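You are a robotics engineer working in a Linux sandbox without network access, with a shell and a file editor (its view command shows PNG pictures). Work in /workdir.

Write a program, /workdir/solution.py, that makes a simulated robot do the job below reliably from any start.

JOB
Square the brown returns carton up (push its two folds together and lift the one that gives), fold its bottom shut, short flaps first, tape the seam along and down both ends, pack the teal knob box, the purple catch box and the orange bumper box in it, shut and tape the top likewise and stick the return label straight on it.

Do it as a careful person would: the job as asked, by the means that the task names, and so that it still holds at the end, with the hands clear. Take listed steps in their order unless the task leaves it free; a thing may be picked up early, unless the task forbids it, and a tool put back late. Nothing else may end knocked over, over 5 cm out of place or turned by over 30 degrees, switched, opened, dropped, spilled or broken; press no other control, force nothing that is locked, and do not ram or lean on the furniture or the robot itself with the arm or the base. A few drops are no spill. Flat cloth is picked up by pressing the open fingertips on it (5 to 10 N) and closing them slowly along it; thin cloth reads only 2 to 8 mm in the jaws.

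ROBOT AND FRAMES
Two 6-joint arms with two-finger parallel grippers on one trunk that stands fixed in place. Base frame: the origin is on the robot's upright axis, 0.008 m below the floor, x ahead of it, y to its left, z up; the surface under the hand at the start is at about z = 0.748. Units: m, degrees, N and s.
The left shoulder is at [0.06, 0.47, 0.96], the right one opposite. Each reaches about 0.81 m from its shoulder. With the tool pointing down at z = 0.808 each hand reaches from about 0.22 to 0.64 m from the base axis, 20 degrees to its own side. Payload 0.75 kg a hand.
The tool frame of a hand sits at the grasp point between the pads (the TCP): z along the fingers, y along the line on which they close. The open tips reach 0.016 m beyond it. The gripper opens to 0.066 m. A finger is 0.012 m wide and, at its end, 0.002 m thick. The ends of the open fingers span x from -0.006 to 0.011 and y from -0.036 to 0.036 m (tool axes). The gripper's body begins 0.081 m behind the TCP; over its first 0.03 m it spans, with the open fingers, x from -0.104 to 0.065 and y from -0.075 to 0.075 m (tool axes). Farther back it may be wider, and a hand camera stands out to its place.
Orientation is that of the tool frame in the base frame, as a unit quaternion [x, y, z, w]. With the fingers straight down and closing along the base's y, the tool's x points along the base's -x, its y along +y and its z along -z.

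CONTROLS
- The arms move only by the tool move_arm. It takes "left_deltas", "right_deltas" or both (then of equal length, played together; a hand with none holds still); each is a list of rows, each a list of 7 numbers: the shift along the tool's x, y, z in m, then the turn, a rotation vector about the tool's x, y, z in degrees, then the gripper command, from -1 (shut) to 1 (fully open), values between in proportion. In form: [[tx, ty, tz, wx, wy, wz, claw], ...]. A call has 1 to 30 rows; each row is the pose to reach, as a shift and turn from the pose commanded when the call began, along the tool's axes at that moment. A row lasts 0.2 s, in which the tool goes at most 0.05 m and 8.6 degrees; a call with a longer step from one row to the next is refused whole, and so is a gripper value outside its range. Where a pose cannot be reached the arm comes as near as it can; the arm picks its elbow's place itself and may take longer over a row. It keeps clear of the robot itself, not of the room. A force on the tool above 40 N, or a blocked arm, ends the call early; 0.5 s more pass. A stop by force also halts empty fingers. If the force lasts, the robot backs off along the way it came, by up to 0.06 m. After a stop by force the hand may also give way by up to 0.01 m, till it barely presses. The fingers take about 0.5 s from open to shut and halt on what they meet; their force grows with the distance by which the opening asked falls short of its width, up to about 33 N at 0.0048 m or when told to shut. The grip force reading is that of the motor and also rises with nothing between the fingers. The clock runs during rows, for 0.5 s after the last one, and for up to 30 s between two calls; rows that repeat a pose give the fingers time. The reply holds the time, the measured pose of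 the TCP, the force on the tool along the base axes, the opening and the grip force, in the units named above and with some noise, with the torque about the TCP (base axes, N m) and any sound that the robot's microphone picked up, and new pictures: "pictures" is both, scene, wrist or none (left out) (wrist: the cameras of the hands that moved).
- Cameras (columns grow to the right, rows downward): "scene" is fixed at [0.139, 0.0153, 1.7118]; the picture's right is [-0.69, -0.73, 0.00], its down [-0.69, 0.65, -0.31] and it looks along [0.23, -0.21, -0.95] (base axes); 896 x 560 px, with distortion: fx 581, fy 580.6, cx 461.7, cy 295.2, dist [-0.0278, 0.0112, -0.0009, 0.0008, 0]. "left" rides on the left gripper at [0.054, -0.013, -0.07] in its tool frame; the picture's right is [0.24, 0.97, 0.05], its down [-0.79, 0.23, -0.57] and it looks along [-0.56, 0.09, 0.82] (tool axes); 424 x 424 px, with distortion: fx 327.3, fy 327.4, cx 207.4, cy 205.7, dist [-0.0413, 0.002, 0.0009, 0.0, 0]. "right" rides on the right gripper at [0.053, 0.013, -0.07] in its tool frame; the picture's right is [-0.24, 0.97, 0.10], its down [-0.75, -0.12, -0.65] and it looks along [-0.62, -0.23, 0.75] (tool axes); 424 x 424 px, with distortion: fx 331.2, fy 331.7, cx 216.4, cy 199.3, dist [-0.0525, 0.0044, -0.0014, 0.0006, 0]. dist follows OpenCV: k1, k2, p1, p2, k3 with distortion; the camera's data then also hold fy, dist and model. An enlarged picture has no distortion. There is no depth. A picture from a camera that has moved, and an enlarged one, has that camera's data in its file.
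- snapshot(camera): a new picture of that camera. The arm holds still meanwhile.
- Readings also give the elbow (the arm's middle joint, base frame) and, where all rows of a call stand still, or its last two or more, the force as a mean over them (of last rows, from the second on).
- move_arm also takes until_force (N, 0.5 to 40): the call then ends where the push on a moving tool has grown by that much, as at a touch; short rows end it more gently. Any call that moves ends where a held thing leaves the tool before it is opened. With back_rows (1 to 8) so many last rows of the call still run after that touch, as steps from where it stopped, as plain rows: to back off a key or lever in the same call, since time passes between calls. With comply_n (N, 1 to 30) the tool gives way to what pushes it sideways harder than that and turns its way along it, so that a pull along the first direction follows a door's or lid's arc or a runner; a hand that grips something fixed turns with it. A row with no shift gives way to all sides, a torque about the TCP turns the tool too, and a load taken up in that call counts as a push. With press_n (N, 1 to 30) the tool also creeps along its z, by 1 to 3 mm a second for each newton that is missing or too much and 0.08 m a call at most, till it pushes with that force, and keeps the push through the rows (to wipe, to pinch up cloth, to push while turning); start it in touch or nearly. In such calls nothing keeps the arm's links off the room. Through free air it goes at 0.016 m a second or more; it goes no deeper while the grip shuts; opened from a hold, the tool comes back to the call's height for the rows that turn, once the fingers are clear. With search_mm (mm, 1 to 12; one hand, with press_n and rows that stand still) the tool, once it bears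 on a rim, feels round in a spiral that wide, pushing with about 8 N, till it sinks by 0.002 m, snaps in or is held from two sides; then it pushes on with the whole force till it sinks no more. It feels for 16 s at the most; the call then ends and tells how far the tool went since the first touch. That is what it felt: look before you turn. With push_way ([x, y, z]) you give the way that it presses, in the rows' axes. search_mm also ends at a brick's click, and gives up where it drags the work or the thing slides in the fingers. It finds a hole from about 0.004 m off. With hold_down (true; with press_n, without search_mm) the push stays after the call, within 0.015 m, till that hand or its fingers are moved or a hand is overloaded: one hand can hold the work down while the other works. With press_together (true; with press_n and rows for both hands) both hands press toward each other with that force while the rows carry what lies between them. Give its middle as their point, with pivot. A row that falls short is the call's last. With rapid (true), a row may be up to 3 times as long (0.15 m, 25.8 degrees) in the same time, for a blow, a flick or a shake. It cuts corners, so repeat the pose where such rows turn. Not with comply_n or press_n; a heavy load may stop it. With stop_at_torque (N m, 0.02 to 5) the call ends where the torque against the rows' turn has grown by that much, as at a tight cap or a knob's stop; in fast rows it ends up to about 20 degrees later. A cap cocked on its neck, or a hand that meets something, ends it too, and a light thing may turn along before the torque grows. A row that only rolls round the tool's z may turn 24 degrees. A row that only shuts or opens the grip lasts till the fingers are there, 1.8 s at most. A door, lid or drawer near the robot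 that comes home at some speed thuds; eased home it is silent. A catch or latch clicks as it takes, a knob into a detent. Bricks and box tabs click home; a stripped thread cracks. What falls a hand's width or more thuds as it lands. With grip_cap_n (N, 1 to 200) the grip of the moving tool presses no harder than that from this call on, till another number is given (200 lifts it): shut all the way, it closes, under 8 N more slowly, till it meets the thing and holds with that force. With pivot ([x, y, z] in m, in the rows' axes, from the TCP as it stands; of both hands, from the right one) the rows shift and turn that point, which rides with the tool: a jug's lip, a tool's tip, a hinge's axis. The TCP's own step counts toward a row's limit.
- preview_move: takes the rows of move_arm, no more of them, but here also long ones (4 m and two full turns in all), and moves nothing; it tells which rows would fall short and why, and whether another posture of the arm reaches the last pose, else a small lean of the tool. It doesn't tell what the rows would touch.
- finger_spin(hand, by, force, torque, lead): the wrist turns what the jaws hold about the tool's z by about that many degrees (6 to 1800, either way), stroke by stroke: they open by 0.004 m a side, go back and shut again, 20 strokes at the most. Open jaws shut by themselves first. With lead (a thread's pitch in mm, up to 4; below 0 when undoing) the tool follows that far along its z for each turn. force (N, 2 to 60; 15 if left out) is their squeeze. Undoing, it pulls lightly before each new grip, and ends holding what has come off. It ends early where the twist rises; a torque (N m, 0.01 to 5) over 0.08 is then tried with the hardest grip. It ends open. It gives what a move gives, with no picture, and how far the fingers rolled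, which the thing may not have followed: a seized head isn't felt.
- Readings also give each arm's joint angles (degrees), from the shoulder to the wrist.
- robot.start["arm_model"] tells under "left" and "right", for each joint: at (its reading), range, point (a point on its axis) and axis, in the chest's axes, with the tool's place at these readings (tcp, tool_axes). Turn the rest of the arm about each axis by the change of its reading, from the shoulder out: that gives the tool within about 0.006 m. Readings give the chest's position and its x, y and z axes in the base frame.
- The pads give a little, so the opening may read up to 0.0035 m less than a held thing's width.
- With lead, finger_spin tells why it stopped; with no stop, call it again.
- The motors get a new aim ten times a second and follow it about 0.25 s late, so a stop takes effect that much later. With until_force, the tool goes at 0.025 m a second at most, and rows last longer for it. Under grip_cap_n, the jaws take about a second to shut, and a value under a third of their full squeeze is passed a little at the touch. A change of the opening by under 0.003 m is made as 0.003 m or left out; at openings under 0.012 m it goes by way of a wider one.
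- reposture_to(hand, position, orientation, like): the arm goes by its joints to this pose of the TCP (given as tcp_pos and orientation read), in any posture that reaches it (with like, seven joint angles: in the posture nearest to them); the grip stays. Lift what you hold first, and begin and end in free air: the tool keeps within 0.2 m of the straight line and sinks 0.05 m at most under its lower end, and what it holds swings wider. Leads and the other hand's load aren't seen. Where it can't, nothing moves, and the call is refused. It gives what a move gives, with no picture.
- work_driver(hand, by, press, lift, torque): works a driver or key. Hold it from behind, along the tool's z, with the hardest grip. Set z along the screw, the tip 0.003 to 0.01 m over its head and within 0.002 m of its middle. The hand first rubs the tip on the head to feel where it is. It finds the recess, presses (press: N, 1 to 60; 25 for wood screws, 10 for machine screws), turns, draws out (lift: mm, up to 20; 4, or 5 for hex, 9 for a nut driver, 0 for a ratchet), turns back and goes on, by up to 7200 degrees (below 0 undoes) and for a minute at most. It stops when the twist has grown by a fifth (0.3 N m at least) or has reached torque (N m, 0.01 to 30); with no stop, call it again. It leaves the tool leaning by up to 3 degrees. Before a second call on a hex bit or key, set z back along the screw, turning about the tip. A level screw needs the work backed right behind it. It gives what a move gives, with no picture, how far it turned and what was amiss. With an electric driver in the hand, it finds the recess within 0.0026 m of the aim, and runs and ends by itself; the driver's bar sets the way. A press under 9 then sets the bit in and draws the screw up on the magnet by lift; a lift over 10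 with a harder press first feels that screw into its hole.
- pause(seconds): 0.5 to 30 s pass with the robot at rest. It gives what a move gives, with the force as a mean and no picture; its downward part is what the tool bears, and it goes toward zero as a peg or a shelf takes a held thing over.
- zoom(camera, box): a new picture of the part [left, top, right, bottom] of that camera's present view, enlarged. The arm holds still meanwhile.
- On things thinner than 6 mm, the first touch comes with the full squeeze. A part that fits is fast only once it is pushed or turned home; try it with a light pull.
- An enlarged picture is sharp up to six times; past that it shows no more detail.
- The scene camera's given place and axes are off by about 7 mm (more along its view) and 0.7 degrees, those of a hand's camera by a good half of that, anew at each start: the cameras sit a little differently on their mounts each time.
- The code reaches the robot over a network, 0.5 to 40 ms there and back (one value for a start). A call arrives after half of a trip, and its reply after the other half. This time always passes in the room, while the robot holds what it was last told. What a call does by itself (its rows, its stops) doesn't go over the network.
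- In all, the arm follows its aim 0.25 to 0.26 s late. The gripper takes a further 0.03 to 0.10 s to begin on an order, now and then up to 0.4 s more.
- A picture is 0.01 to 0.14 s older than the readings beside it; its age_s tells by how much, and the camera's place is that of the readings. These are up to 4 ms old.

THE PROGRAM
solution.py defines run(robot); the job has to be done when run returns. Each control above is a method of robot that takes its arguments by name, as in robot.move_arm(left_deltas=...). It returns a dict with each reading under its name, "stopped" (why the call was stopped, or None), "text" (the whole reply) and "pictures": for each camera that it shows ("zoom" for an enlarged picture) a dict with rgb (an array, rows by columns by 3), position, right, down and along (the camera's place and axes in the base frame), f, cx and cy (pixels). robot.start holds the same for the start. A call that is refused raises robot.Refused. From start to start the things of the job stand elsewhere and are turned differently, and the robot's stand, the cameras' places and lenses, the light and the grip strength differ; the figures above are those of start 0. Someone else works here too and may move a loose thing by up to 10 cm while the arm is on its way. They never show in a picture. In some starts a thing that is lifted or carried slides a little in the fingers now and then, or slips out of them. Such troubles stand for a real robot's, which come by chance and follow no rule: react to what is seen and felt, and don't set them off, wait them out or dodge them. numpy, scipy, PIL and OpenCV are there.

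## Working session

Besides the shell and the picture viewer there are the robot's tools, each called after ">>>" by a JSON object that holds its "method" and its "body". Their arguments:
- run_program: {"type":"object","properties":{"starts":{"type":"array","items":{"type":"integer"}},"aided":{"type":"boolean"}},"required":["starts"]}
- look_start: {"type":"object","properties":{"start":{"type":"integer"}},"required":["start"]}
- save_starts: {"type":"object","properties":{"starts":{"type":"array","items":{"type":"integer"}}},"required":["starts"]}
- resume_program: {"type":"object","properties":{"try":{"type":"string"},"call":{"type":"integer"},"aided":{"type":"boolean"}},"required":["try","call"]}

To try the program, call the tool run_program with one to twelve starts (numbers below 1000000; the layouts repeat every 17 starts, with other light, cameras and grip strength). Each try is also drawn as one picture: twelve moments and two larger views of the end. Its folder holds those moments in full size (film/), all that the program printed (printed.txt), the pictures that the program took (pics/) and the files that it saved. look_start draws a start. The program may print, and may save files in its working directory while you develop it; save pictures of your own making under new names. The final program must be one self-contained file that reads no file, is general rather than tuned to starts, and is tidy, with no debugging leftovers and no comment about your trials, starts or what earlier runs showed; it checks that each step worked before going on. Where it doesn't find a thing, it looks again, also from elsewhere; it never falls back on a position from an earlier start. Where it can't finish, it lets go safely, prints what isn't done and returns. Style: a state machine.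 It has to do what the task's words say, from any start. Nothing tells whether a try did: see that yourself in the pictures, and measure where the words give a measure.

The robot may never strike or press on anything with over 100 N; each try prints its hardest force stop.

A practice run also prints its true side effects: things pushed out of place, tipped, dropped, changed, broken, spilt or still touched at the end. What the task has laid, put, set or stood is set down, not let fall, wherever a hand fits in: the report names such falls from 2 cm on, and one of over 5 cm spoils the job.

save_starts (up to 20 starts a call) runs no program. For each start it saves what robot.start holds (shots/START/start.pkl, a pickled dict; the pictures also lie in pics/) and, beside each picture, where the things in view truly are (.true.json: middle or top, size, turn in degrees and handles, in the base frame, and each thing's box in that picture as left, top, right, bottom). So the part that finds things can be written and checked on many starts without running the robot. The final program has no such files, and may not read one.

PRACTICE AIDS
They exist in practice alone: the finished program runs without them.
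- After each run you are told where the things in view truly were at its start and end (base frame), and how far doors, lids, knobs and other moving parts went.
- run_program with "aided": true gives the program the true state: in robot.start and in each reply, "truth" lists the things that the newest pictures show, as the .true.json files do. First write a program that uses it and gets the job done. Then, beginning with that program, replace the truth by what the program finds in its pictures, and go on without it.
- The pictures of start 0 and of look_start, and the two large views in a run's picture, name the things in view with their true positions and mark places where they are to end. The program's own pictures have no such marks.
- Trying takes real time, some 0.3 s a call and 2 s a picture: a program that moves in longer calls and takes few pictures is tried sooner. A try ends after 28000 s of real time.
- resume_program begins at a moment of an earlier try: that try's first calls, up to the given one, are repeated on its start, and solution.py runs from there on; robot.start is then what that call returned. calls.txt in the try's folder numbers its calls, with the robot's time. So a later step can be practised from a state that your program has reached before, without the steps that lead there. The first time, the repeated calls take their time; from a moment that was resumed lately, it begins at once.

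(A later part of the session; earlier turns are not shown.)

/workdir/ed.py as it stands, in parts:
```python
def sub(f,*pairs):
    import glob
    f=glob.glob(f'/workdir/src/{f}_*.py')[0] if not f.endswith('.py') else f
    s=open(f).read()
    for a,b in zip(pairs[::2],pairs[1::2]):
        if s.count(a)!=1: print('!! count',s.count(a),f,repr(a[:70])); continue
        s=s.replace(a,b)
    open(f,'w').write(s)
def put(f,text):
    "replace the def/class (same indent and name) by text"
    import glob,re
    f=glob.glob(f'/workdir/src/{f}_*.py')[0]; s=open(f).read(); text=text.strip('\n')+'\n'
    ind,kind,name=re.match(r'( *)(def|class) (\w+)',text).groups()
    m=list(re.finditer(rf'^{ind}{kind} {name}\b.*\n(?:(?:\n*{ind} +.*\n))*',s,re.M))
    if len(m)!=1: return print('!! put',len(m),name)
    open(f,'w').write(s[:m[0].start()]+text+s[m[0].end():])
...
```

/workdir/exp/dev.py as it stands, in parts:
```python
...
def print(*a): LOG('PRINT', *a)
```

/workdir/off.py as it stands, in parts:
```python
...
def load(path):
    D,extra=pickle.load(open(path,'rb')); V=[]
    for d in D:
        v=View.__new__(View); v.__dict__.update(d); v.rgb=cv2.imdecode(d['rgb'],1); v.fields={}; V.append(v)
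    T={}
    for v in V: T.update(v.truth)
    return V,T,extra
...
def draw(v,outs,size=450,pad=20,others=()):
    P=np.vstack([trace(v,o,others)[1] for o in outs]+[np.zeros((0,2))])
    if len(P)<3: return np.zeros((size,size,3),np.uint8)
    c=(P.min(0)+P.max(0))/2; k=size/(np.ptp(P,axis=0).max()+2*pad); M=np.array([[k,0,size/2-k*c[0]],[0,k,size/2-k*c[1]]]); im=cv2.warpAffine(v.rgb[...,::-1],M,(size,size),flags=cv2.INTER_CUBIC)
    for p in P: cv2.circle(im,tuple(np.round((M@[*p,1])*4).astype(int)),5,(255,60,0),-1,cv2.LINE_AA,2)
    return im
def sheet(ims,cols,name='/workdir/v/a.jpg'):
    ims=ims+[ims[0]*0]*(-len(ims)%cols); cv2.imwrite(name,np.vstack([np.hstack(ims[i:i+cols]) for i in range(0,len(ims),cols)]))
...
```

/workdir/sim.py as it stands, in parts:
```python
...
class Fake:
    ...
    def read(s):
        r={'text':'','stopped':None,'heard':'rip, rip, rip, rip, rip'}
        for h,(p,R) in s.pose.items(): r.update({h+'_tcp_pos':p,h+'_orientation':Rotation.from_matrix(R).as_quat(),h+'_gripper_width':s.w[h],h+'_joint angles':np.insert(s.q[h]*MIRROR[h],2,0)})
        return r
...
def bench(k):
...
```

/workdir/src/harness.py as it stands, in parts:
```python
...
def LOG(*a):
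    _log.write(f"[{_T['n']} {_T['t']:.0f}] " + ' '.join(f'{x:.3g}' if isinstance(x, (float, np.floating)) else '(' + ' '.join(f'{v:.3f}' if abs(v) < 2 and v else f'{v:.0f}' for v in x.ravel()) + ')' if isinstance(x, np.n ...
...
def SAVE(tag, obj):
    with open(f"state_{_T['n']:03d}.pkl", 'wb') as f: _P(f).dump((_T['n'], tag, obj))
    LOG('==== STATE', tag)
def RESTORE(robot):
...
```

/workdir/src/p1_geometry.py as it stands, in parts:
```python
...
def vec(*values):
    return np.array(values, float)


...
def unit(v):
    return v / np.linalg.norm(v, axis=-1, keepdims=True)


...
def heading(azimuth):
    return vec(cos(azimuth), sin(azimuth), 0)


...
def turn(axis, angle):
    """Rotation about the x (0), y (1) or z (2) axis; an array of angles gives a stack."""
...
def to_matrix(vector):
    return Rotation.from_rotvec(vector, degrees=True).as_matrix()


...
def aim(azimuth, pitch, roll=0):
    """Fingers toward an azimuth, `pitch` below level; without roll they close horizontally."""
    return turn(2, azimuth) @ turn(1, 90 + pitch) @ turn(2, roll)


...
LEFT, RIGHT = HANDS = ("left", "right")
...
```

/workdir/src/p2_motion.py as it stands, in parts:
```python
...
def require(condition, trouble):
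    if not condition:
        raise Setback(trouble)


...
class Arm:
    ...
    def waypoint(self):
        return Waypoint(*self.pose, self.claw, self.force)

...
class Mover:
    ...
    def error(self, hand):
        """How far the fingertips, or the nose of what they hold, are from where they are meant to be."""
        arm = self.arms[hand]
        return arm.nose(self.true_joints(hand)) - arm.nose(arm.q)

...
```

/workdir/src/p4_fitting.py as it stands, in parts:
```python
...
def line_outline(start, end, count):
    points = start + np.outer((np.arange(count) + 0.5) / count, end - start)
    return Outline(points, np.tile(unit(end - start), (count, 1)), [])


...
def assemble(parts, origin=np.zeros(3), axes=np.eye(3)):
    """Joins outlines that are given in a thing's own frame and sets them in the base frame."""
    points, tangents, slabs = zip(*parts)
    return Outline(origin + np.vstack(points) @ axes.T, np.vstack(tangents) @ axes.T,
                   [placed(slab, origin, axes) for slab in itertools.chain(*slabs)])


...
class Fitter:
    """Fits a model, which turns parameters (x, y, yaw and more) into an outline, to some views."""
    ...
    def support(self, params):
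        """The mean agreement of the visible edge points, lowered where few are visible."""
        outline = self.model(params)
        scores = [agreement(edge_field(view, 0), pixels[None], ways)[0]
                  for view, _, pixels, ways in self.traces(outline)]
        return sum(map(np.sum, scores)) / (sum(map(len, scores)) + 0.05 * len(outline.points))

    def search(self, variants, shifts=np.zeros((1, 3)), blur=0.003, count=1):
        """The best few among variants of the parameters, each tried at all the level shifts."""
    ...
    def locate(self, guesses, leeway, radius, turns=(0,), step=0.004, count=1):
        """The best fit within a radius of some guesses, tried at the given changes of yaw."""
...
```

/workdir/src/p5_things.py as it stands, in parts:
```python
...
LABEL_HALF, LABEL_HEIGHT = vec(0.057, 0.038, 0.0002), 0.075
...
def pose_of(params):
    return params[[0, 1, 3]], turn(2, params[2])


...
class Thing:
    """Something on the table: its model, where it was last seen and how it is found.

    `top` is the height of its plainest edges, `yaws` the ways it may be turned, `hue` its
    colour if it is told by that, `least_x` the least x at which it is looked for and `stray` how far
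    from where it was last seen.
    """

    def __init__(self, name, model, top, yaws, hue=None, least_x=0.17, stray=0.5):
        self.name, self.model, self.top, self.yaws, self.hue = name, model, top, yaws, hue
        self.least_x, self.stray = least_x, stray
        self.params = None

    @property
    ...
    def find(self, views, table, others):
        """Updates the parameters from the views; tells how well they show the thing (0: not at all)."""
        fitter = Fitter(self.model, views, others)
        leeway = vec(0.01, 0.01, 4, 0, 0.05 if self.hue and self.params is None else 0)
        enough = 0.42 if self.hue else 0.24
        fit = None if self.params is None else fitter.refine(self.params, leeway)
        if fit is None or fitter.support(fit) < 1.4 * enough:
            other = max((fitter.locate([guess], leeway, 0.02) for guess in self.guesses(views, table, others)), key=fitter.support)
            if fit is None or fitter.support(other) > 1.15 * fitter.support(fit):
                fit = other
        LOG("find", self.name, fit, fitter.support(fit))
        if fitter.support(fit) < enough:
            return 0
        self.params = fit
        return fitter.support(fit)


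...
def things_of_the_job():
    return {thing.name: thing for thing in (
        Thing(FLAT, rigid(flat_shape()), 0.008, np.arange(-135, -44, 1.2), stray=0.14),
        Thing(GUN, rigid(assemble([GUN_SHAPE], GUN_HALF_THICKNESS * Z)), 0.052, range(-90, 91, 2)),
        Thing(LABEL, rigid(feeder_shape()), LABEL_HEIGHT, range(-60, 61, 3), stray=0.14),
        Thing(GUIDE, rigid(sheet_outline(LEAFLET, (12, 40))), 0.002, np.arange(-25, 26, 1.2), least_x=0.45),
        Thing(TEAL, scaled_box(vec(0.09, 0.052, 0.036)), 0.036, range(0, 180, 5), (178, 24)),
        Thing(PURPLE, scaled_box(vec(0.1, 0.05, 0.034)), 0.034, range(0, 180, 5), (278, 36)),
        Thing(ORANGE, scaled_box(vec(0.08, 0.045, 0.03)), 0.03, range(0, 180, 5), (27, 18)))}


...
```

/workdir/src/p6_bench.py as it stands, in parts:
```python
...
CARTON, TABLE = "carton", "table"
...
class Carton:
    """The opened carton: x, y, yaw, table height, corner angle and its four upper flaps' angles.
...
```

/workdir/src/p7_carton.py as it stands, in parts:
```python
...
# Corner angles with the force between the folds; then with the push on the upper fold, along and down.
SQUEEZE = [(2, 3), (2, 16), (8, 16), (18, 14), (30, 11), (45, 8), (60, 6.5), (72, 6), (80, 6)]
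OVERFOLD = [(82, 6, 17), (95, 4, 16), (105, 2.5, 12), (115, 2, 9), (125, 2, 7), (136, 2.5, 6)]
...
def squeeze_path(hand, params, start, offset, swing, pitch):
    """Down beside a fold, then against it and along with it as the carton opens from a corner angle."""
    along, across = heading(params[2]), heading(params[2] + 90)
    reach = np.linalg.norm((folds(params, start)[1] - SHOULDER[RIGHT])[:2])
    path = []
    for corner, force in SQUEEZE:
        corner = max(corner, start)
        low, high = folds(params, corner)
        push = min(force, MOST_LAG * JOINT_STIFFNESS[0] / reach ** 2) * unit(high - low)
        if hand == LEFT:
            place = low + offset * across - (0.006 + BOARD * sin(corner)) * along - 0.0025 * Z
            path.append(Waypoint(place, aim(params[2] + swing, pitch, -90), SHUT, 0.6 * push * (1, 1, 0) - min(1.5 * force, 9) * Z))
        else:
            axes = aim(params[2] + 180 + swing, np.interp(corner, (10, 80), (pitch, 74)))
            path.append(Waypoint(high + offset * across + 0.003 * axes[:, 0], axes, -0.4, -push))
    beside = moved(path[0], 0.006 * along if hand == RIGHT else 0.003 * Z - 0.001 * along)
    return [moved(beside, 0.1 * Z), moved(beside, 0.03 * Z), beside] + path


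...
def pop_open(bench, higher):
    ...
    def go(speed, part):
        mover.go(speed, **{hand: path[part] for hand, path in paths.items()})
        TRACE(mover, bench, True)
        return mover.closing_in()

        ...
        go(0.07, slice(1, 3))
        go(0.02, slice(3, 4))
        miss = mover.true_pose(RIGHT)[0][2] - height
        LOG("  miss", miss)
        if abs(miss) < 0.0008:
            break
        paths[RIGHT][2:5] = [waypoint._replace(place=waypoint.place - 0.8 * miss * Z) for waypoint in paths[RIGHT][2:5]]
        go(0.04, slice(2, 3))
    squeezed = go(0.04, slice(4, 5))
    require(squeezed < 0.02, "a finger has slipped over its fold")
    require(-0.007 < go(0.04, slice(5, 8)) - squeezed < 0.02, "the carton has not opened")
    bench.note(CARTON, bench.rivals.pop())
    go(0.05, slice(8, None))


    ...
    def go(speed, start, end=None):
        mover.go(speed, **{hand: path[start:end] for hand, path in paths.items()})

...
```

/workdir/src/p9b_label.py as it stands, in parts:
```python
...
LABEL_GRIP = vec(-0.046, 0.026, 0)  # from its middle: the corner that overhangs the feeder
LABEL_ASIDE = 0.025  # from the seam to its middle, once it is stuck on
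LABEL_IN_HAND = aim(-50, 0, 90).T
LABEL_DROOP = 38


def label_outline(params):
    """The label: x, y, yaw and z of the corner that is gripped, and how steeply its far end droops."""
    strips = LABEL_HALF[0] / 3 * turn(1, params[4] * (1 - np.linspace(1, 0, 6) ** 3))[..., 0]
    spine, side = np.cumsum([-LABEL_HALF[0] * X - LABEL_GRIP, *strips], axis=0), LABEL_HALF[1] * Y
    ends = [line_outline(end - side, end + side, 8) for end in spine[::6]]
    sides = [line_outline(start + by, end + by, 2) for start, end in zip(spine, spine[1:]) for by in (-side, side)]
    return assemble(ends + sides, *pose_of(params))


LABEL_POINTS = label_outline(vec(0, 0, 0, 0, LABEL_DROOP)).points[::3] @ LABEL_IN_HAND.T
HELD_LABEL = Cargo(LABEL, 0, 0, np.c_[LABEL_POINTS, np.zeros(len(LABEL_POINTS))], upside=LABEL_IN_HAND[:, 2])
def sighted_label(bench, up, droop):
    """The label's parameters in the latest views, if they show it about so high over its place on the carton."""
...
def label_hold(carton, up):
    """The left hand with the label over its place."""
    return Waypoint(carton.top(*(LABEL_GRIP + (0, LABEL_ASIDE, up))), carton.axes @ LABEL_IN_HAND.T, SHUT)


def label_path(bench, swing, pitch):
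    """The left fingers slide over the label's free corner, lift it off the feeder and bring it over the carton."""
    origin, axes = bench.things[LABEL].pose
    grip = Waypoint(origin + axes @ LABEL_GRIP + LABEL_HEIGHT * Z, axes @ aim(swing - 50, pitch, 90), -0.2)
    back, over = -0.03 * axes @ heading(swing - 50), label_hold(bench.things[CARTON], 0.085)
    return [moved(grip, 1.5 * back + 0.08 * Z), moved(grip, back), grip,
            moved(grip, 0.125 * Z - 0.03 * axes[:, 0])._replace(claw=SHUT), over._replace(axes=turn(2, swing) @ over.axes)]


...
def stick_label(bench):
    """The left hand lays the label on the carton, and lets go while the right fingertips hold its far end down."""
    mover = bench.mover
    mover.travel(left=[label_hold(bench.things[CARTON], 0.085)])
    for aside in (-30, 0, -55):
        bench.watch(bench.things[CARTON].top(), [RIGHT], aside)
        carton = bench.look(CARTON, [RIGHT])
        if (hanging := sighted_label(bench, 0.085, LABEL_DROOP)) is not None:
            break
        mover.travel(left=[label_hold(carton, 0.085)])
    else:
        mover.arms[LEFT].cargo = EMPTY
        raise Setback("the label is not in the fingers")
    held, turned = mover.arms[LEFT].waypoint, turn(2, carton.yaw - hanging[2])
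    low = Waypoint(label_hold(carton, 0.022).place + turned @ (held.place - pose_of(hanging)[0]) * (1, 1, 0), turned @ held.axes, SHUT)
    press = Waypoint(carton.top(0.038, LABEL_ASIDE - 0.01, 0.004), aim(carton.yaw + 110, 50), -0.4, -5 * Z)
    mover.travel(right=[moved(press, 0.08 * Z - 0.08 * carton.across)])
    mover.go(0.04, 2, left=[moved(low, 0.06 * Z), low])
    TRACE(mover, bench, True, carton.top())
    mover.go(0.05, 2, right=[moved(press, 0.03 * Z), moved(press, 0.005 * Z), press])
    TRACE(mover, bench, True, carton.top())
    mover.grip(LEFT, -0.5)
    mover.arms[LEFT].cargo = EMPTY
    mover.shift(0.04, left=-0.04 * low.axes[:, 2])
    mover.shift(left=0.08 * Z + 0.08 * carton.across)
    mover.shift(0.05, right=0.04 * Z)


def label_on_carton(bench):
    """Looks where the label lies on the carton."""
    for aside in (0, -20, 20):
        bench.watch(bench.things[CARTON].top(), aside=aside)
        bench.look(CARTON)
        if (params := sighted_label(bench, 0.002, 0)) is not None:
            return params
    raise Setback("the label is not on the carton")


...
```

```bash
cd /workdir; cat $(ls -d runs/* | tail -1)/log.txt | cut -c1-170
```

```text
[36 84] find flat carton (0.301 -0.193 -88 0.736 1.000) 0.341 | [0.301, -0.197, 0.738] -88.0
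[39 88] touch left=2.0 z0.745 back=178.0 z0.747 [0.302, -0.191, 0.738] z -0.4 7.4 e -2 -4 f [-4, 12, 11] [4, -2, 0]
[43 90] P14 up0 left=2.0 z0.745 back=178.0 z0.747 [0.3, -0.189, 0.738] z -0.4 7.7 e -1 -3 f [-6, 25, 21] [0, -17, 2]
[45 91] P14 up2 left=3.3 z0.746 back=176.7 z0.751 [0.299, -0.189, 0.738] z -0.4 11.4 e -1 -3 f [-7, 24, 20] [4, -18, -7]
[47 92] P14 up4 left=4.0 z0.747 back=176.0 z0.753 [0.299, -0.189, 0.738] z -0.4 13.1 e -1 -3 f [-6, 24, 20] [3, -16, -6]
[49 93] P14 up7 left=5.2 z0.749 back=174.8 z0.756 [0.299, -0.19, 0.738] z -0.4 16.7 e -1 -3 f [-6, 24, 18] [3, -15, -6]
[51 94] P14 up10 left=6.5 z0.751 back=173.5 z0.759 [0.299, -0.19, 0.738] z -0.4 19.8 e -1 -3 f [-6, 23, 17] [3, -15, -6]
[53 96] P18 up10 left=6.8 z0.751 back=173.2 z0.76 [0.299, -0.19, 0.738] z -0.4 20.5 e -1 -4 f [-7, 25, 20] [1, -22, -4]
[57 97] P22 up10 left=6.8 z0.751 back=173.2 z0.76 [0.299, -0.19, 0.738] z -0.4 20.6 e -1 -4 f [-7, 27, 21] [4, -27, -2]
[59 98] P26 up10 left=7.0 z0.751 back=173.0 z0.76 [0.298, -0.189, 0.738] z -0.4 21.3 e -1 -4 f [-7, 28, 22] [-3, -30, 0]
[61 100] P26 up16 left=9.2 z0.754 back=170.8 z0.766 [0.298, -0.189, 0.738] z -0.4 27 e -1 -5 f [-7, 24, 20] [2, -26, -3]
```

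```bash
cd /workdir; cat > _e.py <<'E'
from ed import *
sub('p7','SQUEEZE = [(2, 3), (2, 16), (8, 16),','SQUEEZE = [(2, 3), (2, 18), (6, 18),','0.6 * push * (1, 1, 0) - min(1.5 * force, 9) * Z','0.35 * push * (1, 1, 0) - min(1.5 * force, 7) * Z',
'''    squeezed = go(0.04, slice(4, 5))
''','''    inward = unit(paths[RIGHT][4].force)
    slack = (mover.error(RIGHT) @ inward) * inward
    paths[RIGHT][4:6] = [waypoint._replace(place=waypoint.place + slack) for waypoint in paths[RIGHT][4:6]]
    squeezed = go(0.04, slice(4, 5))
''','''    require(-0.007 < go(0.04, slice(5, 8))''','''    go(0.006, slice(5, 6))
    require(-0.005 < go(0.03, slice(6, 8))''')
E
./B DONE; for s in 1 2 4 9; do echo; sed -n '/STATE TAKE_LABEL/,$p' runs/087_start$s/log.txt | grep -v "\] carton\|RECOVER\|PRINT\|\] T |" | sed 's/ | [A-Z].*//; s/==== STATE//; s/0\././g' | cut -c1-130 | head -14; done
```

```text
built

[571 1169]  TAKE_LABEL
[573 1179]   !! {'left hand out of reach, approached as far as the arm can': "row 17 (row 17: the arm can't take that pose from th
[577 1184] find return label (.600 .062 -4 .736 1.000) .599 | [.6, .065, .808] -94.0
[581 1194] T [0,1,-1] [0,-2,-1]
[582 1198]  STICK_LABEL
[586 1202] label (.002 .000 -7 -.001 49) .281
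[590 1207] label (.004 .000 -7 .001 49) .3
[594 1212] label (.001 -.001 -1.377 -.008 19) .314
[595 1214] FAIL stick_label<stick_label Setback('the label is not in the fingers')
[606 1226]  STICK_LABEL
[606 1226]  TAKE_LABEL
[610 1236] find return label (.600 .062 -4 .736 1.000) .139 | [.525, .119, .823] -139.0
[614 1242] find return label (.600 .061 -4 .736 1.000) .174 | [.447, .221, .91] -11.0
[618 1245] find return label (.600 .062 -4 .736 1.000) .184 | [.434, .23, .909] -102.0

[595 1167]  TAKE_LABEL
[599 1179] find return label (.500 .232 24 .744 1.000) .542 | [.503, .23, .818] -66.0
[603 1189] T [-1,-5,2] [1,-1,0]
[604 1194]  STICK_LABEL
[608 1199] label (.009 -.010 .153 -.001 37) .296
[612 1203] label (.001 -.006 .040 -.005 30) .354
[615 1210] T [-3,-5,3] [-2,0,-1]
[617 1214] T [-3,-5,2] [-3,2,2]
[621 1220]  RUB_LABEL
[625 1226] label (.001 .009 .483 0 0) .611
[634 1257] label (.001 .010 .168 0 0) .694
[634 1257]  WITHDRAW
[635 1262]  DONE
[635 1262] TODO []

[664 1294]  TAKE_LABEL
[668 1305] find return label (.512 .204 12 .743 1.000) .513 | [.512, .198, .819] -79.0
[672 1315] T [-1,-1,-2] [1,-1,-1]
[673 1320]  STICK_LABEL
[677 1324] label (-.003 .001 1.686 .000 24) .316
[681 1329] label (.007 -.004 .844 .000 30) .312
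[685 1334] label (-.002 .002 -.676 -.003 21) .303
[686 1337] FAIL stick_label<stick_label Setback('the label is not in the fingers')
[697 1348]  STICK_LABEL
[697 1348]  TAKE_LABEL
[701 1358] find return label (.548 .327 .994 .743 1.000) .203 | [.441, .238, .844] -88.0
[705 1364] find return label (.511 .203 12 .743 1.000) .189 | [.387, .292, .864] -45.0
[709 1367] find return label (.511 .203 12 .743 1.000) .19 | [.387, .293, .864] -45.0
[713 1370] find return label (.511 .203 12 .743 1.000) .193 | [.387, .293, .864] -45.0

[653 1240]  TAKE_LABEL
[658 1256] find return label (.564 .097 -10 .747 1.000) .579 | [.561, .104, .825] -99.0
[662 1266] T [0,1,1] [-1,-1,1]
[663 1270]  STICK_LABEL
[667 1275] label (-.007 -.000 1.868 -.006 19) .289
[671 1280] label (-.004 .001 -.707 -.006 18) .346
[675 1284] label (-.005 .001 -.125 -.006 18) .346
[676 1286] FAIL stick_label<stick_label Setback('the label is not in the fingers')
[688 1302]  STICK_LABEL
[688 1302]  TAKE_LABEL
[692 1312] find return label (.588 .093 -10 .747 1.000) .222 | [.488, .178, .838] 154.0
[696 1319] find return label (.588 .093 -10 .747 1.000) .186 | [.349, .324, .987] -119.0
[700 1322] find return label (.566 .097 -10 .747 1.000) .188 | [.343, .327, .987] -86.0
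[704 1325] find return label (.565 .097 -10 .747 1.000) .159 | [.347, .328, .987] -135.0
```

```bash
cd /workdir; cat > /tmp/l.py <<'E'
exec(open('/workdir/off.py').read())
ims=[]
for s,n in ((1,586),(4,677),(9,671),(2,634)):
    views,T,ex=load(f'runs/087_start{s}/look_{n:03d}_carton.pkl')
    c=Carton(ex['posture'],ex['thing'],True); x,y,z=label_hold(c,0.085 if s!=2 else 0.002).place
    o=label_outline(vec(x,y,c.yaw,z,30*(s!=2))); print(s,T.get('return label'),c.params[:3],vec(x,y,z))
    ims+=[draw(v,[o],320,40) for v in views]
sheet(ims,4)
E
python3 /tmp/l.py | cut -c1-330
```

```text
1 {'name': 'return label', 'centre': [0.41, -0.14, 0.906], 'size': [0.076, 0.114, 0.0], 'yaw': -128.0, 'tilt': 21, 'foot_top_z': [0.886, 0.926]} [  0.394  -0.162 -36.082] [ 0.387 -0.094  0.926]
4 {'name': 'return label', 'centre': [0.371, -0.135, 0.918], 'size': [0.076, 0.114, 0.0], 'yaw': -125.0, 'tilt': 21, 'foot_top_z': [0.898, 0.938]} [  0.367  -0.154 -31.684] [ 0.355 -0.087  0.933]
9 {'name': 'return label', 'centre': [0.369, -0.137, 0.924], 'size': [0.076, 0.114, 0.0], 'yaw': -126.0, 'tilt': 21, 'foot_top_z': [0.904, 0.945]} [  0.36   -0.165 -34.547] [ 0.351 -0.097  0.937]
2 {'name': 'return label', 'centre': [0.391, -0.137, 0.848], 'size': [0.076, 0.114, 0.0], 'yaw': -124.0, 'tilt': 0, 'foot_top_z': [0.847, 0.849]} [  0.373  -0.166 -34.813] [ 0.364 -0.097  0.851]
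```

View /workdir/v/a.jpg

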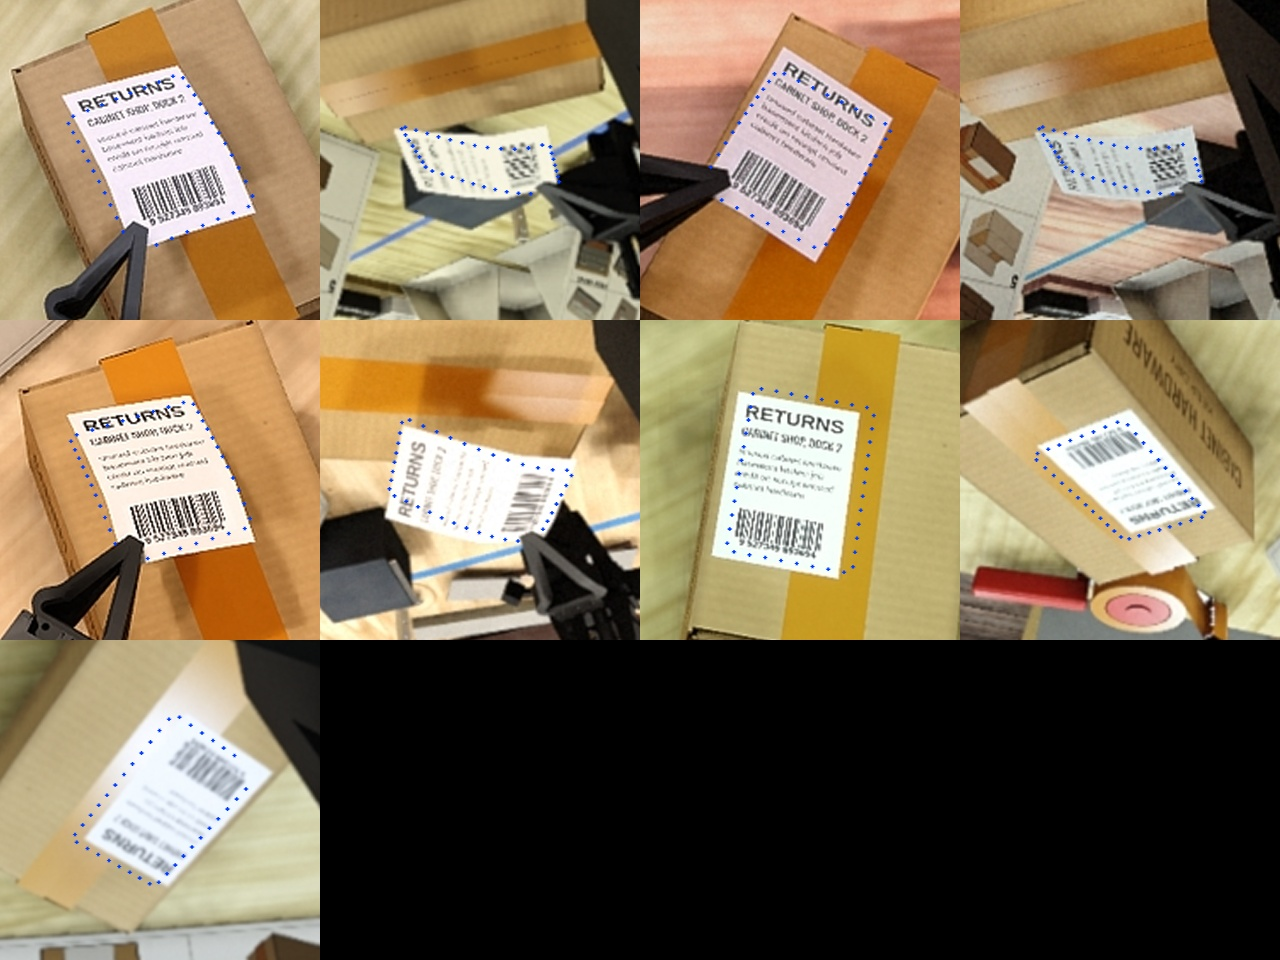

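```bash
cd /workdir; for t in "return label" "tape gun" "flat carton" "leaflet"; do grep -h "find $t" runs/0[78]*/log.txt | sed 's/.*) //; s/ |.*//' | sort -n | awk '{printf "%.2f ",$1}' | cut -c1-400 | tr ' ' '\n' | uniq -c | awk '{printf "%s:%s ",$2,$1}'; echo; done; grep -h "^\[28 .*find return label" runs/0[78]*/log.txt | sed 's/.*) //; s/ |.*//' | sort -n | head -3; python3 ed.py locate refine support; cat > _e.py <<'E'
from ed import *
put('p9b','''def label_outline(params):
    """The label: x, y, yaw and z of the corner that is gripped, its slope along the fingers and its far end's droop."""
    strips = LABEL_HALF[0] / 3 * turn(1, params[5] * (1 - np.linspace(1, 0, 6) ** 3))[..., 0]
    spine, side = np.cumsum([-LABEL_HALF[0] * X - LABEL_GRIP, *strips], axis=0), LABEL_HALF[1] * Y
    ends = [line_outline(end - side, end + side, 8) for end in spine[::6]]
    sides = [line_outline(start + by, end + by, 2) for start, end in zip(spine, spine[1:]) for by in (-side, side)]
    corner, axes = pose_of(params)
    return assemble(ends + sides, corner, axes @ to_matrix(params[4] * heading(LABEL_APPROACH + 90)))
''')
sub('p9b','LABEL_IN_HAND = aim(-50, 0, 90).T\nLABEL_DROOP = 38','LABEL_APPROACH = -50  # the fingers\' azimuth from its length\nLABEL_IN_HAND = aim(LABEL_APPROACH, 0, 90).T\nLABEL_DROOP = 25','vec(0, 0, 0, 0, LABEL_DROOP)','vec(0, 0, 0, 0, 0, LABEL_DROOP)')
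E
./B DONE; cat > /tmp/l.py <<'E'
exec(open('/workdir/off.py').read())
for s,ns in ((1,(586,590,594)),(4,(677,681,685)),(9,(667,671,675)),(2,(608,612))):
  for n in ns:
    views,T,ex=load(f'runs/087_start{s}/look_{n:03d}_carton.pkl')
    c=Carton(ex['posture'],ex['thing'],True); x,y,z=label_hold(c,0.085).place
    f=Fitter(label_outline,views); t=time.time()
    fit=f.locate([vec(x,y,c.yaw,z,sl,25) for sl in (-20,-10,0,10)],vec(0.01,0.01,4,0.004,8,10),0.021,range(-24,25,3),0.003,2)
    print(s,fit-(x,y,c.yaw,z,0,0),round(f.support(fit),2),round(time.time()-t))
E
python3 /tmp/l.py
```

```text
0.14:1 0.15:1 0.16:2 0.17:9 0.18:7 0.19:25 0.20:7 0.21:2 0.22:1 0.23:1 0.25:1 0.26:1 0.27:1 0.28:1 0.51:4 0.52:1 0.54:5 0.55:3 0.56:1 0.57:6 :1 
0.35:1 0.36:3 0.37:4 0.38:1 0.39:1 0.41:2 0.42:2 0.43:4 0.44:5 0.45:3 0.46:9 0.47:21 0.48:8 0.49:11 0.50:5 :1 
0.11:4 0.12:2 0.14:2 0.15:2 0.25:3 0.27:3 0.28:1 0.29:10 0.30:2 0.31:3 0.32:5 0.33:10 0.34:9 0.35:10 0.36:12 0.37:2 :1 
0.40:1 0.41:1 0.42:1 0.43:2 0.44:2 0.45:1 0.46:3 0.47:4 0.48:1 0.49:4 0.50:8 0.51:1 0.52:1 0.53:1 0.55:2 0.56:1 :1 
0.509
0.509
0.513
    def locate(self, guesses, leeway, radius, turns=(0,), step=0.004, count=1):
        """The best fit within a radius of some guesses, tried at the given changes of yaw."""
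        span = math.ceil(radius / step) * step
        shifts = level_grid((-span, -span), (span + 1e-6,) * 2, 0, step).reshape(-1, 3)
        variants = [guess + by * np.eye(len(guess))[2] for guess in guesses for by in turns]
        return max((self.refine(start, leeway) for start in self.search(variants, shifts, 0.4 * step, count)),
                   key=self.support)

    def refine(self, params, leeway, reaches=(0.004, 0.003, 0.002, 0.0015, 0.001, 0.001)):
        """Draws the outline onto the nearest edges; `leeway` is how far each parameter may be off."""
        free = np.diag(leeway)[leeway > 0]
        change = np.zeros(len(free))
        for reach in reaches:
            outline = self.model(params + change @ free)
            nudged = np.array([self.model(params + change @ free + 0.01 * step).points for step in free])
            stiffness, pull = np.eye(len(free)), -change
            for view, seen, pixels, ways in self.traces(outline):
                normals = ways[:, ::-1] * (-1, 1)
                width = max(reach * pixels_per_metre(view, outline), 1.2)
                offsets = np.linspace(-2.5, 2.5, 31)[:, None]
                profile = agreement(edge_field(view, 0), pixels + width * offsets[..., None] * normals, ways)
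                weights = np.maximum(profile, 0) ** 3 * np.exp(-offsets ** 2 / 2)
                total = weights.sum(0) + 1e-6
                clarity = weights.max(0) / (weights.max(0) + 0.05) / 3
                rates = ((view.project(nudged[:, seen]) - pixels) * normals).sum(2) / (0.01 * width)
                stiffness += rates * clarity @ rates.T
                pull = pull + rates * clarity @ (1.4 * (weights * offsets).sum(0) / total)
            change += np.linalg.solve(stiffness, pull)
        return params + change @ free

    def support(self, params):
        """The mean agreement of the visible edge points, lowered where few are visible."""
        outline = self.model(params)
        scores = [agreement(edge_field(view, 0), pixels[None], ways)[0]
                  for view, _, pixels, ways in self.traces(outline)]
        return sum(map(np.sum, scores)) / (sum(map(len, scores)) + 0.05 * len(outline.points))

built
1 [ 0.008 -0.007 -3.696  0.004 11.789 19.035] 0.46 0
1 [ 0.011 -0.008 -2.982 -0.001  9.385 21.292] 0.41 0
1 [ 0.004 -0.004 -1.792  0.005 14.685 10.325] 0.48 0
4 [ 0.006 -0.006 -0.551  0.003 11.516 17.275] 0.39 0
4 [-0.003  0.002 -1.478  0.004 14.099  4.578] 0.55 0
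4 [-0.001  0.001 -2.725  0.005 13.594  5.841] 0.51 0
9 [-0.001 -0.001 -1.592  0.008 15.826  9.187] 0.54 0
9 [-0.001 -0.001 -5.645 -0.001  8.951 26.325] 0.41 0
9 [-0.002 -0.    -5.225  0.     9.236 25.797] 0.39 0
2 [ 0.008 -0.01   0.611  0.002  9.855 16.771] 0.45 0
2 [-0.002 -0.005  1.532  0.004 11.36   7.24 ] 0.6 0
```

```bash
cd /workdir; sed -i 's/\[vec(x,y,c.yaw,z,sl,25) for sl in (-20,-10,0,10)\]/[vec(x,y,c.yaw,z+0.003,sl,dr) for sl in (10,16,22) for dr in (0,10)]/; s/round(time.time()-t))/round(time.time()-t), round(wrap(T["return label"]["yaw"]+90-c.yaw),1))/' /tmp/l.py; python3 /tmp/l.py
```

```text
1 [-0.001 -0.002 -1.611  0.002 15.589  4.421] 0.54 0 -1.9
1 [ 0.001 -0.002 -1.449  0.004 15.097  4.902] 0.45 0 -2.3
1 [ 0.003 -0.004 -1.432  0.005 15.427  8.316] 0.5 0 -1.2
4 [-0.004  0.    -0.576  0.003 15.218  3.894] 0.56 0 -3.3
4 [-0.003  0.002 -1.488  0.005 14.723  4.038] 0.55 0 -4.2
4 [-0.001  0.001 -2.875  0.006 14.459  5.365] 0.51 0 -4.4
9 [-0.003  0.001 -0.883  0.004 15.197  4.369] 0.54 0 -1.6
9 [-0.004  0.001 -1.374  0.004 14.336  5.513] 0.52 0 -1.5
9 [-0.005  0.    -0.784  0.005 14.9    4.536] 0.54 0 -1.5
2 [-0.002 -0.004  1.204  0.004 13.29   5.716] 0.56 0 0.3
2 [-0.002 -0.005  1.423  0.006 13.499  5.694] 0.61 0 -0.1
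```

```bash
cd /workdir; cat > _e.py <<'E'
from ed import *
put('p9b','''def sighted_label(bench, hanging):
    """The label's parameters in the latest views, if they show it hanging over its place on the carton, or lying there."""
    carton = bench.things[CARTON]
    x, y, z = label_hold(carton, LABEL_HOVER * hanging + 0.002).place
    fitter = Fitter(label_outline, bench.views)
    free = vec(1, 1, 1, *[hanging] * 3)
    fit = fitter.locate([vec(x, y, carton.yaw, z, slope * hanging, 5 * hanging) for slope in (10, LABEL_SLOPE, 22)],
                        vec(0.01, 0.01, 4, 0.004, 8, 6) * free, 0.021, range(-24, 25, 3), 0.003, 2)
    LOG("label", fit - (x, y, carton.yaw, z, 0, 0), fitter.support(fit))
    return fit if fitter.support(fit) > 0.3 else None
''')
sub('p9b','LABEL_DROOP = 25','LABEL_SLOPE = 16  # at which it hangs from level fingers\nLABEL_HOVER = 0.085','vec(0, 0, 0, 0, 0, LABEL_DROOP)','vec(0, 0, 0, 0, LABEL_SLOPE, 15)',
'sighted_label(bench, 0.085, LABEL_DROOP)','sighted_label(bench, True)','sighted_label(bench, 0.002, 0)','sighted_label(bench, False)')
s=open('src/p9b_label.py').read().replace(', 0.085)',', LABEL_HOVER)').replace('swing - 50','LABEL_APPROACH + swing'); open('src/p9b_label.py','w').write(s)
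sub('p5','''`least_x` the least x at which it is looked for and `stray` how far
    from where it was last seen.''','''`enough` how well the views must show it, `least_x` the least x
    at which it is looked for and `stray` how far from where it was last seen.''','hue=None, least_x','hue=None, enough=0.42, least_x','self.least_x, self.stray = least_x, stray','self.enough, self.least_x, self.stray = enough, least_x, stray',
'        enough = 0.42 if self.hue else 0.24\n','','1.4 * enough','1.4 * self.enough','(fit) < enough','(fit) < self.enough',
'1.2), stray=0.14)','1.2), enough=0.22, stray=0.14)','range(-90, 91, 2))','range(-90, 91, 2), enough=0.26)','range(-60, 61, 3), stray','range(-60, 61, 3), enough=0.35, stray','1.2), least_x=0.45','1.2), enough=0.24, least_x=0.45')
E
./B DONE; grep -h FAIL runs/087_start[1249]/log.txt | grep -v "label\|pop_open" | cut -c1-200; W=170 ./F 9 425 446;  W=150 ./F 4 458 506 | grep -v "== SET"
```

```text
built
[140 283] FAIL crease_flap<crease_short Setback('a short flap has sprung back')
[505 996] FAIL crease_flap<crease_short Setback('a short flap has sprung back')
[432 818] FAIL go<lift<pick_box<pack_box<pack Setback('the move was stopped: stopped in row 5 (right hand): the held thing left the tool; the commanded pose is now the measured one')
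429 find purple catch box (.396 .053 72 .747 1.012) .631 | [.393 .058 .767] -107
432 FAIL go<lift<pick_box<pack_box<pack ('the move was stopped: stopped in row 5 (right hand): the held thing left the tool
433 T | BB=90 FB=90 LB=90 LW=90 [.399 -.1 .802] y-34
433 == RECOVER
443 carton (.357 -.169 -34 .747 89 .812 1.072 -1.055 -.591) .308 | BB=90 LW=90 RB=92 [.399 -.1 .802] y-34
443 == SET_IN_PLACE
443 == PACK

458 == FOLD_SHORT
462 carton (.328 -.162 -28 .743 90 -.851 6 -2 10) .286 | BB=90 FB=90 LT=-3 RB=90 [.361 -.098 .796] y-29
463   hover (.000 -.001 -.001) -1
465 T [-2,1,-2] [0,-2,0] | BB=90 FB=90 LT=-3 RB=90 RT=-2 [.361 -.098 .796] y-29
467 T [-2,1,-2] [-1,-2,0] | BB=90 FB=90 LT=-3 LW=90 RB=90 RT=32 [.361 -.098 .796] y-29
469 T [-2,1,-2] [-3,0,-3] | BB=90 FB=90 LB=90 LT=-3 RB=90 RT=100 [.361 -.097 .796] y-29
471 T [-2,1,-2] [0,-1,1] | BB=90 FB=90 LT=-3 LW=90 RB=90 RT=51 [.361 -.097 .796] y-29
475 carton (.330 -.160 -29 .743 91 51 -.970 -2 4) .319 | BB=90 LT=-3 LW=90 RT=51 [.361 -.097 .796] y-29
480 carton (.329 -.161 -28 .743 90 51 -1.891 -3 7) .301 | BB=90 FB=90 LT=-3 LW=90 RB=90 RT=51 [.361 -.097 .796] y-29
484 T [-5,0,0] [-2,1,1] | BB=90 FB=90 LB=90 LW=90 RB=90 RT=51 [.375 -.095 .796] y-31
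486 T [-5,0,-1] [-3,0,1] | BB=90 FB=90 LB=90 LW=90 RB=90 RT=51 [.392 -.094 .796] y-33
491 carton (.356 -.154 -33 .743 91 51 -.689 -2 2) .322 | BB=90 LB=90 LT=-3 LW=90 RT=51 [.393 -.094 .796] y-34
491 == CREASE_SHORT
495 carton (.356 -.154 -32 .743 91 51 -.996 -2 3) .313 | BB=90 FB=90 LT=-3 RB=90 RT=51 [.393 -.094 .796] y-34
499 T [1,0,-1] [2,3,14] | BB=90 FB=90 LB=90 LW=90 RB=90 RT=137 [.394 -.095 .796] y-33
505 carton (.358 -.154 -33 .743 91 83 -.867 -3 1.248) .35 | BB=90 LT=-3 LW=90 RB=90 RT=82 [.394 -.095 .796] y-34
505 FAIL crease_flap<crease_short ('a short flap has sprung back')
506 T | BB=90 LT=-3 LW=90 RB=90 RT=82 [.394 -.095 .796] y-34
506 == RECOVER
```

```bash
cd /workdir; W=170 ./F 9 444 462; python3 - <<'E'
import json
for l in open('/workdir/runs/087_start9/readings.txt'):
    r=json.loads(l)
    if 430<=r[0]<=432 or 448<=r[0]<=451: print(r[0],r[4:])
E
python3 - <<'E'
exec(open('/workdir/off.py').read())
import re
ims=[]
for s in (1,2,4,9):
    L=open(f'runs/087_start{s}/log.txt').read(); i=L.rindex('STATE PACK'); i=L.index('STATE FOLD_SHORT',i)
    n=int(re.search(r'\[(\d+) \d+\] carton',L[i:])[1]); views,T,ex=load(f'runs/087_start{s}/look_{n:03d}_carton.pkl')
    c=Carton(ex['posture'],ex['thing']); ims.append(draw(views[0],[c.outline],300,5))
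sheet(ims,4)
E
```

```text
447 find purple catch box (.396 .059 71 .747 1.012) .68 | [.393 .064 .767] -109
453 carton (.358 -.171 -34 .747 90 1.456 -.162 -1.696 1.251) .317 | BB=90 FB=90 LB=90 LW=90 [.399 -.1 .802] y-34
456 carton (.358 -.171 -34 .747 90 2 1.851 -1.366 -.381) .301 | BB=90 FB=90 LW=90 RB=92 [.399 -.1 .802] y-34
459 T [0,-2,0] [3,1,5] | BB=90 FB=90 LB=90 LW=90 RB=92 [.399 -.1 .802] y-34
461 == PACK
461 shift orange bumper box (-.015 -.060 0 0 0) .741 ['left']

430 [[0.3952, 0.0701, 0.7841], [1.2, 1.4, 2.9], 0.066]
431 [[0.3944, 0.0692, 0.7813], [-5.8, -8.0, 3.6], 0.0502]
432 [[0.3964, 0.0718, 0.8378], [-4.5, -5.3, -0.2], 0.0304]
448 [[0.3965, 0.0765, 0.7857], [0.0, 0.7, 2.8], 0.066]
449 [[0.3963, 0.0762, 0.784], [1.2, 2.4, 3.3], 0.0502]
450 [[0.396, 0.0763, 0.8337], [5.0, 7.0, -7.8], 0.0502]
451 [[0.396, 0.0763, 0.834], [4.2, 7.3, -7.3], 0.0502]
```

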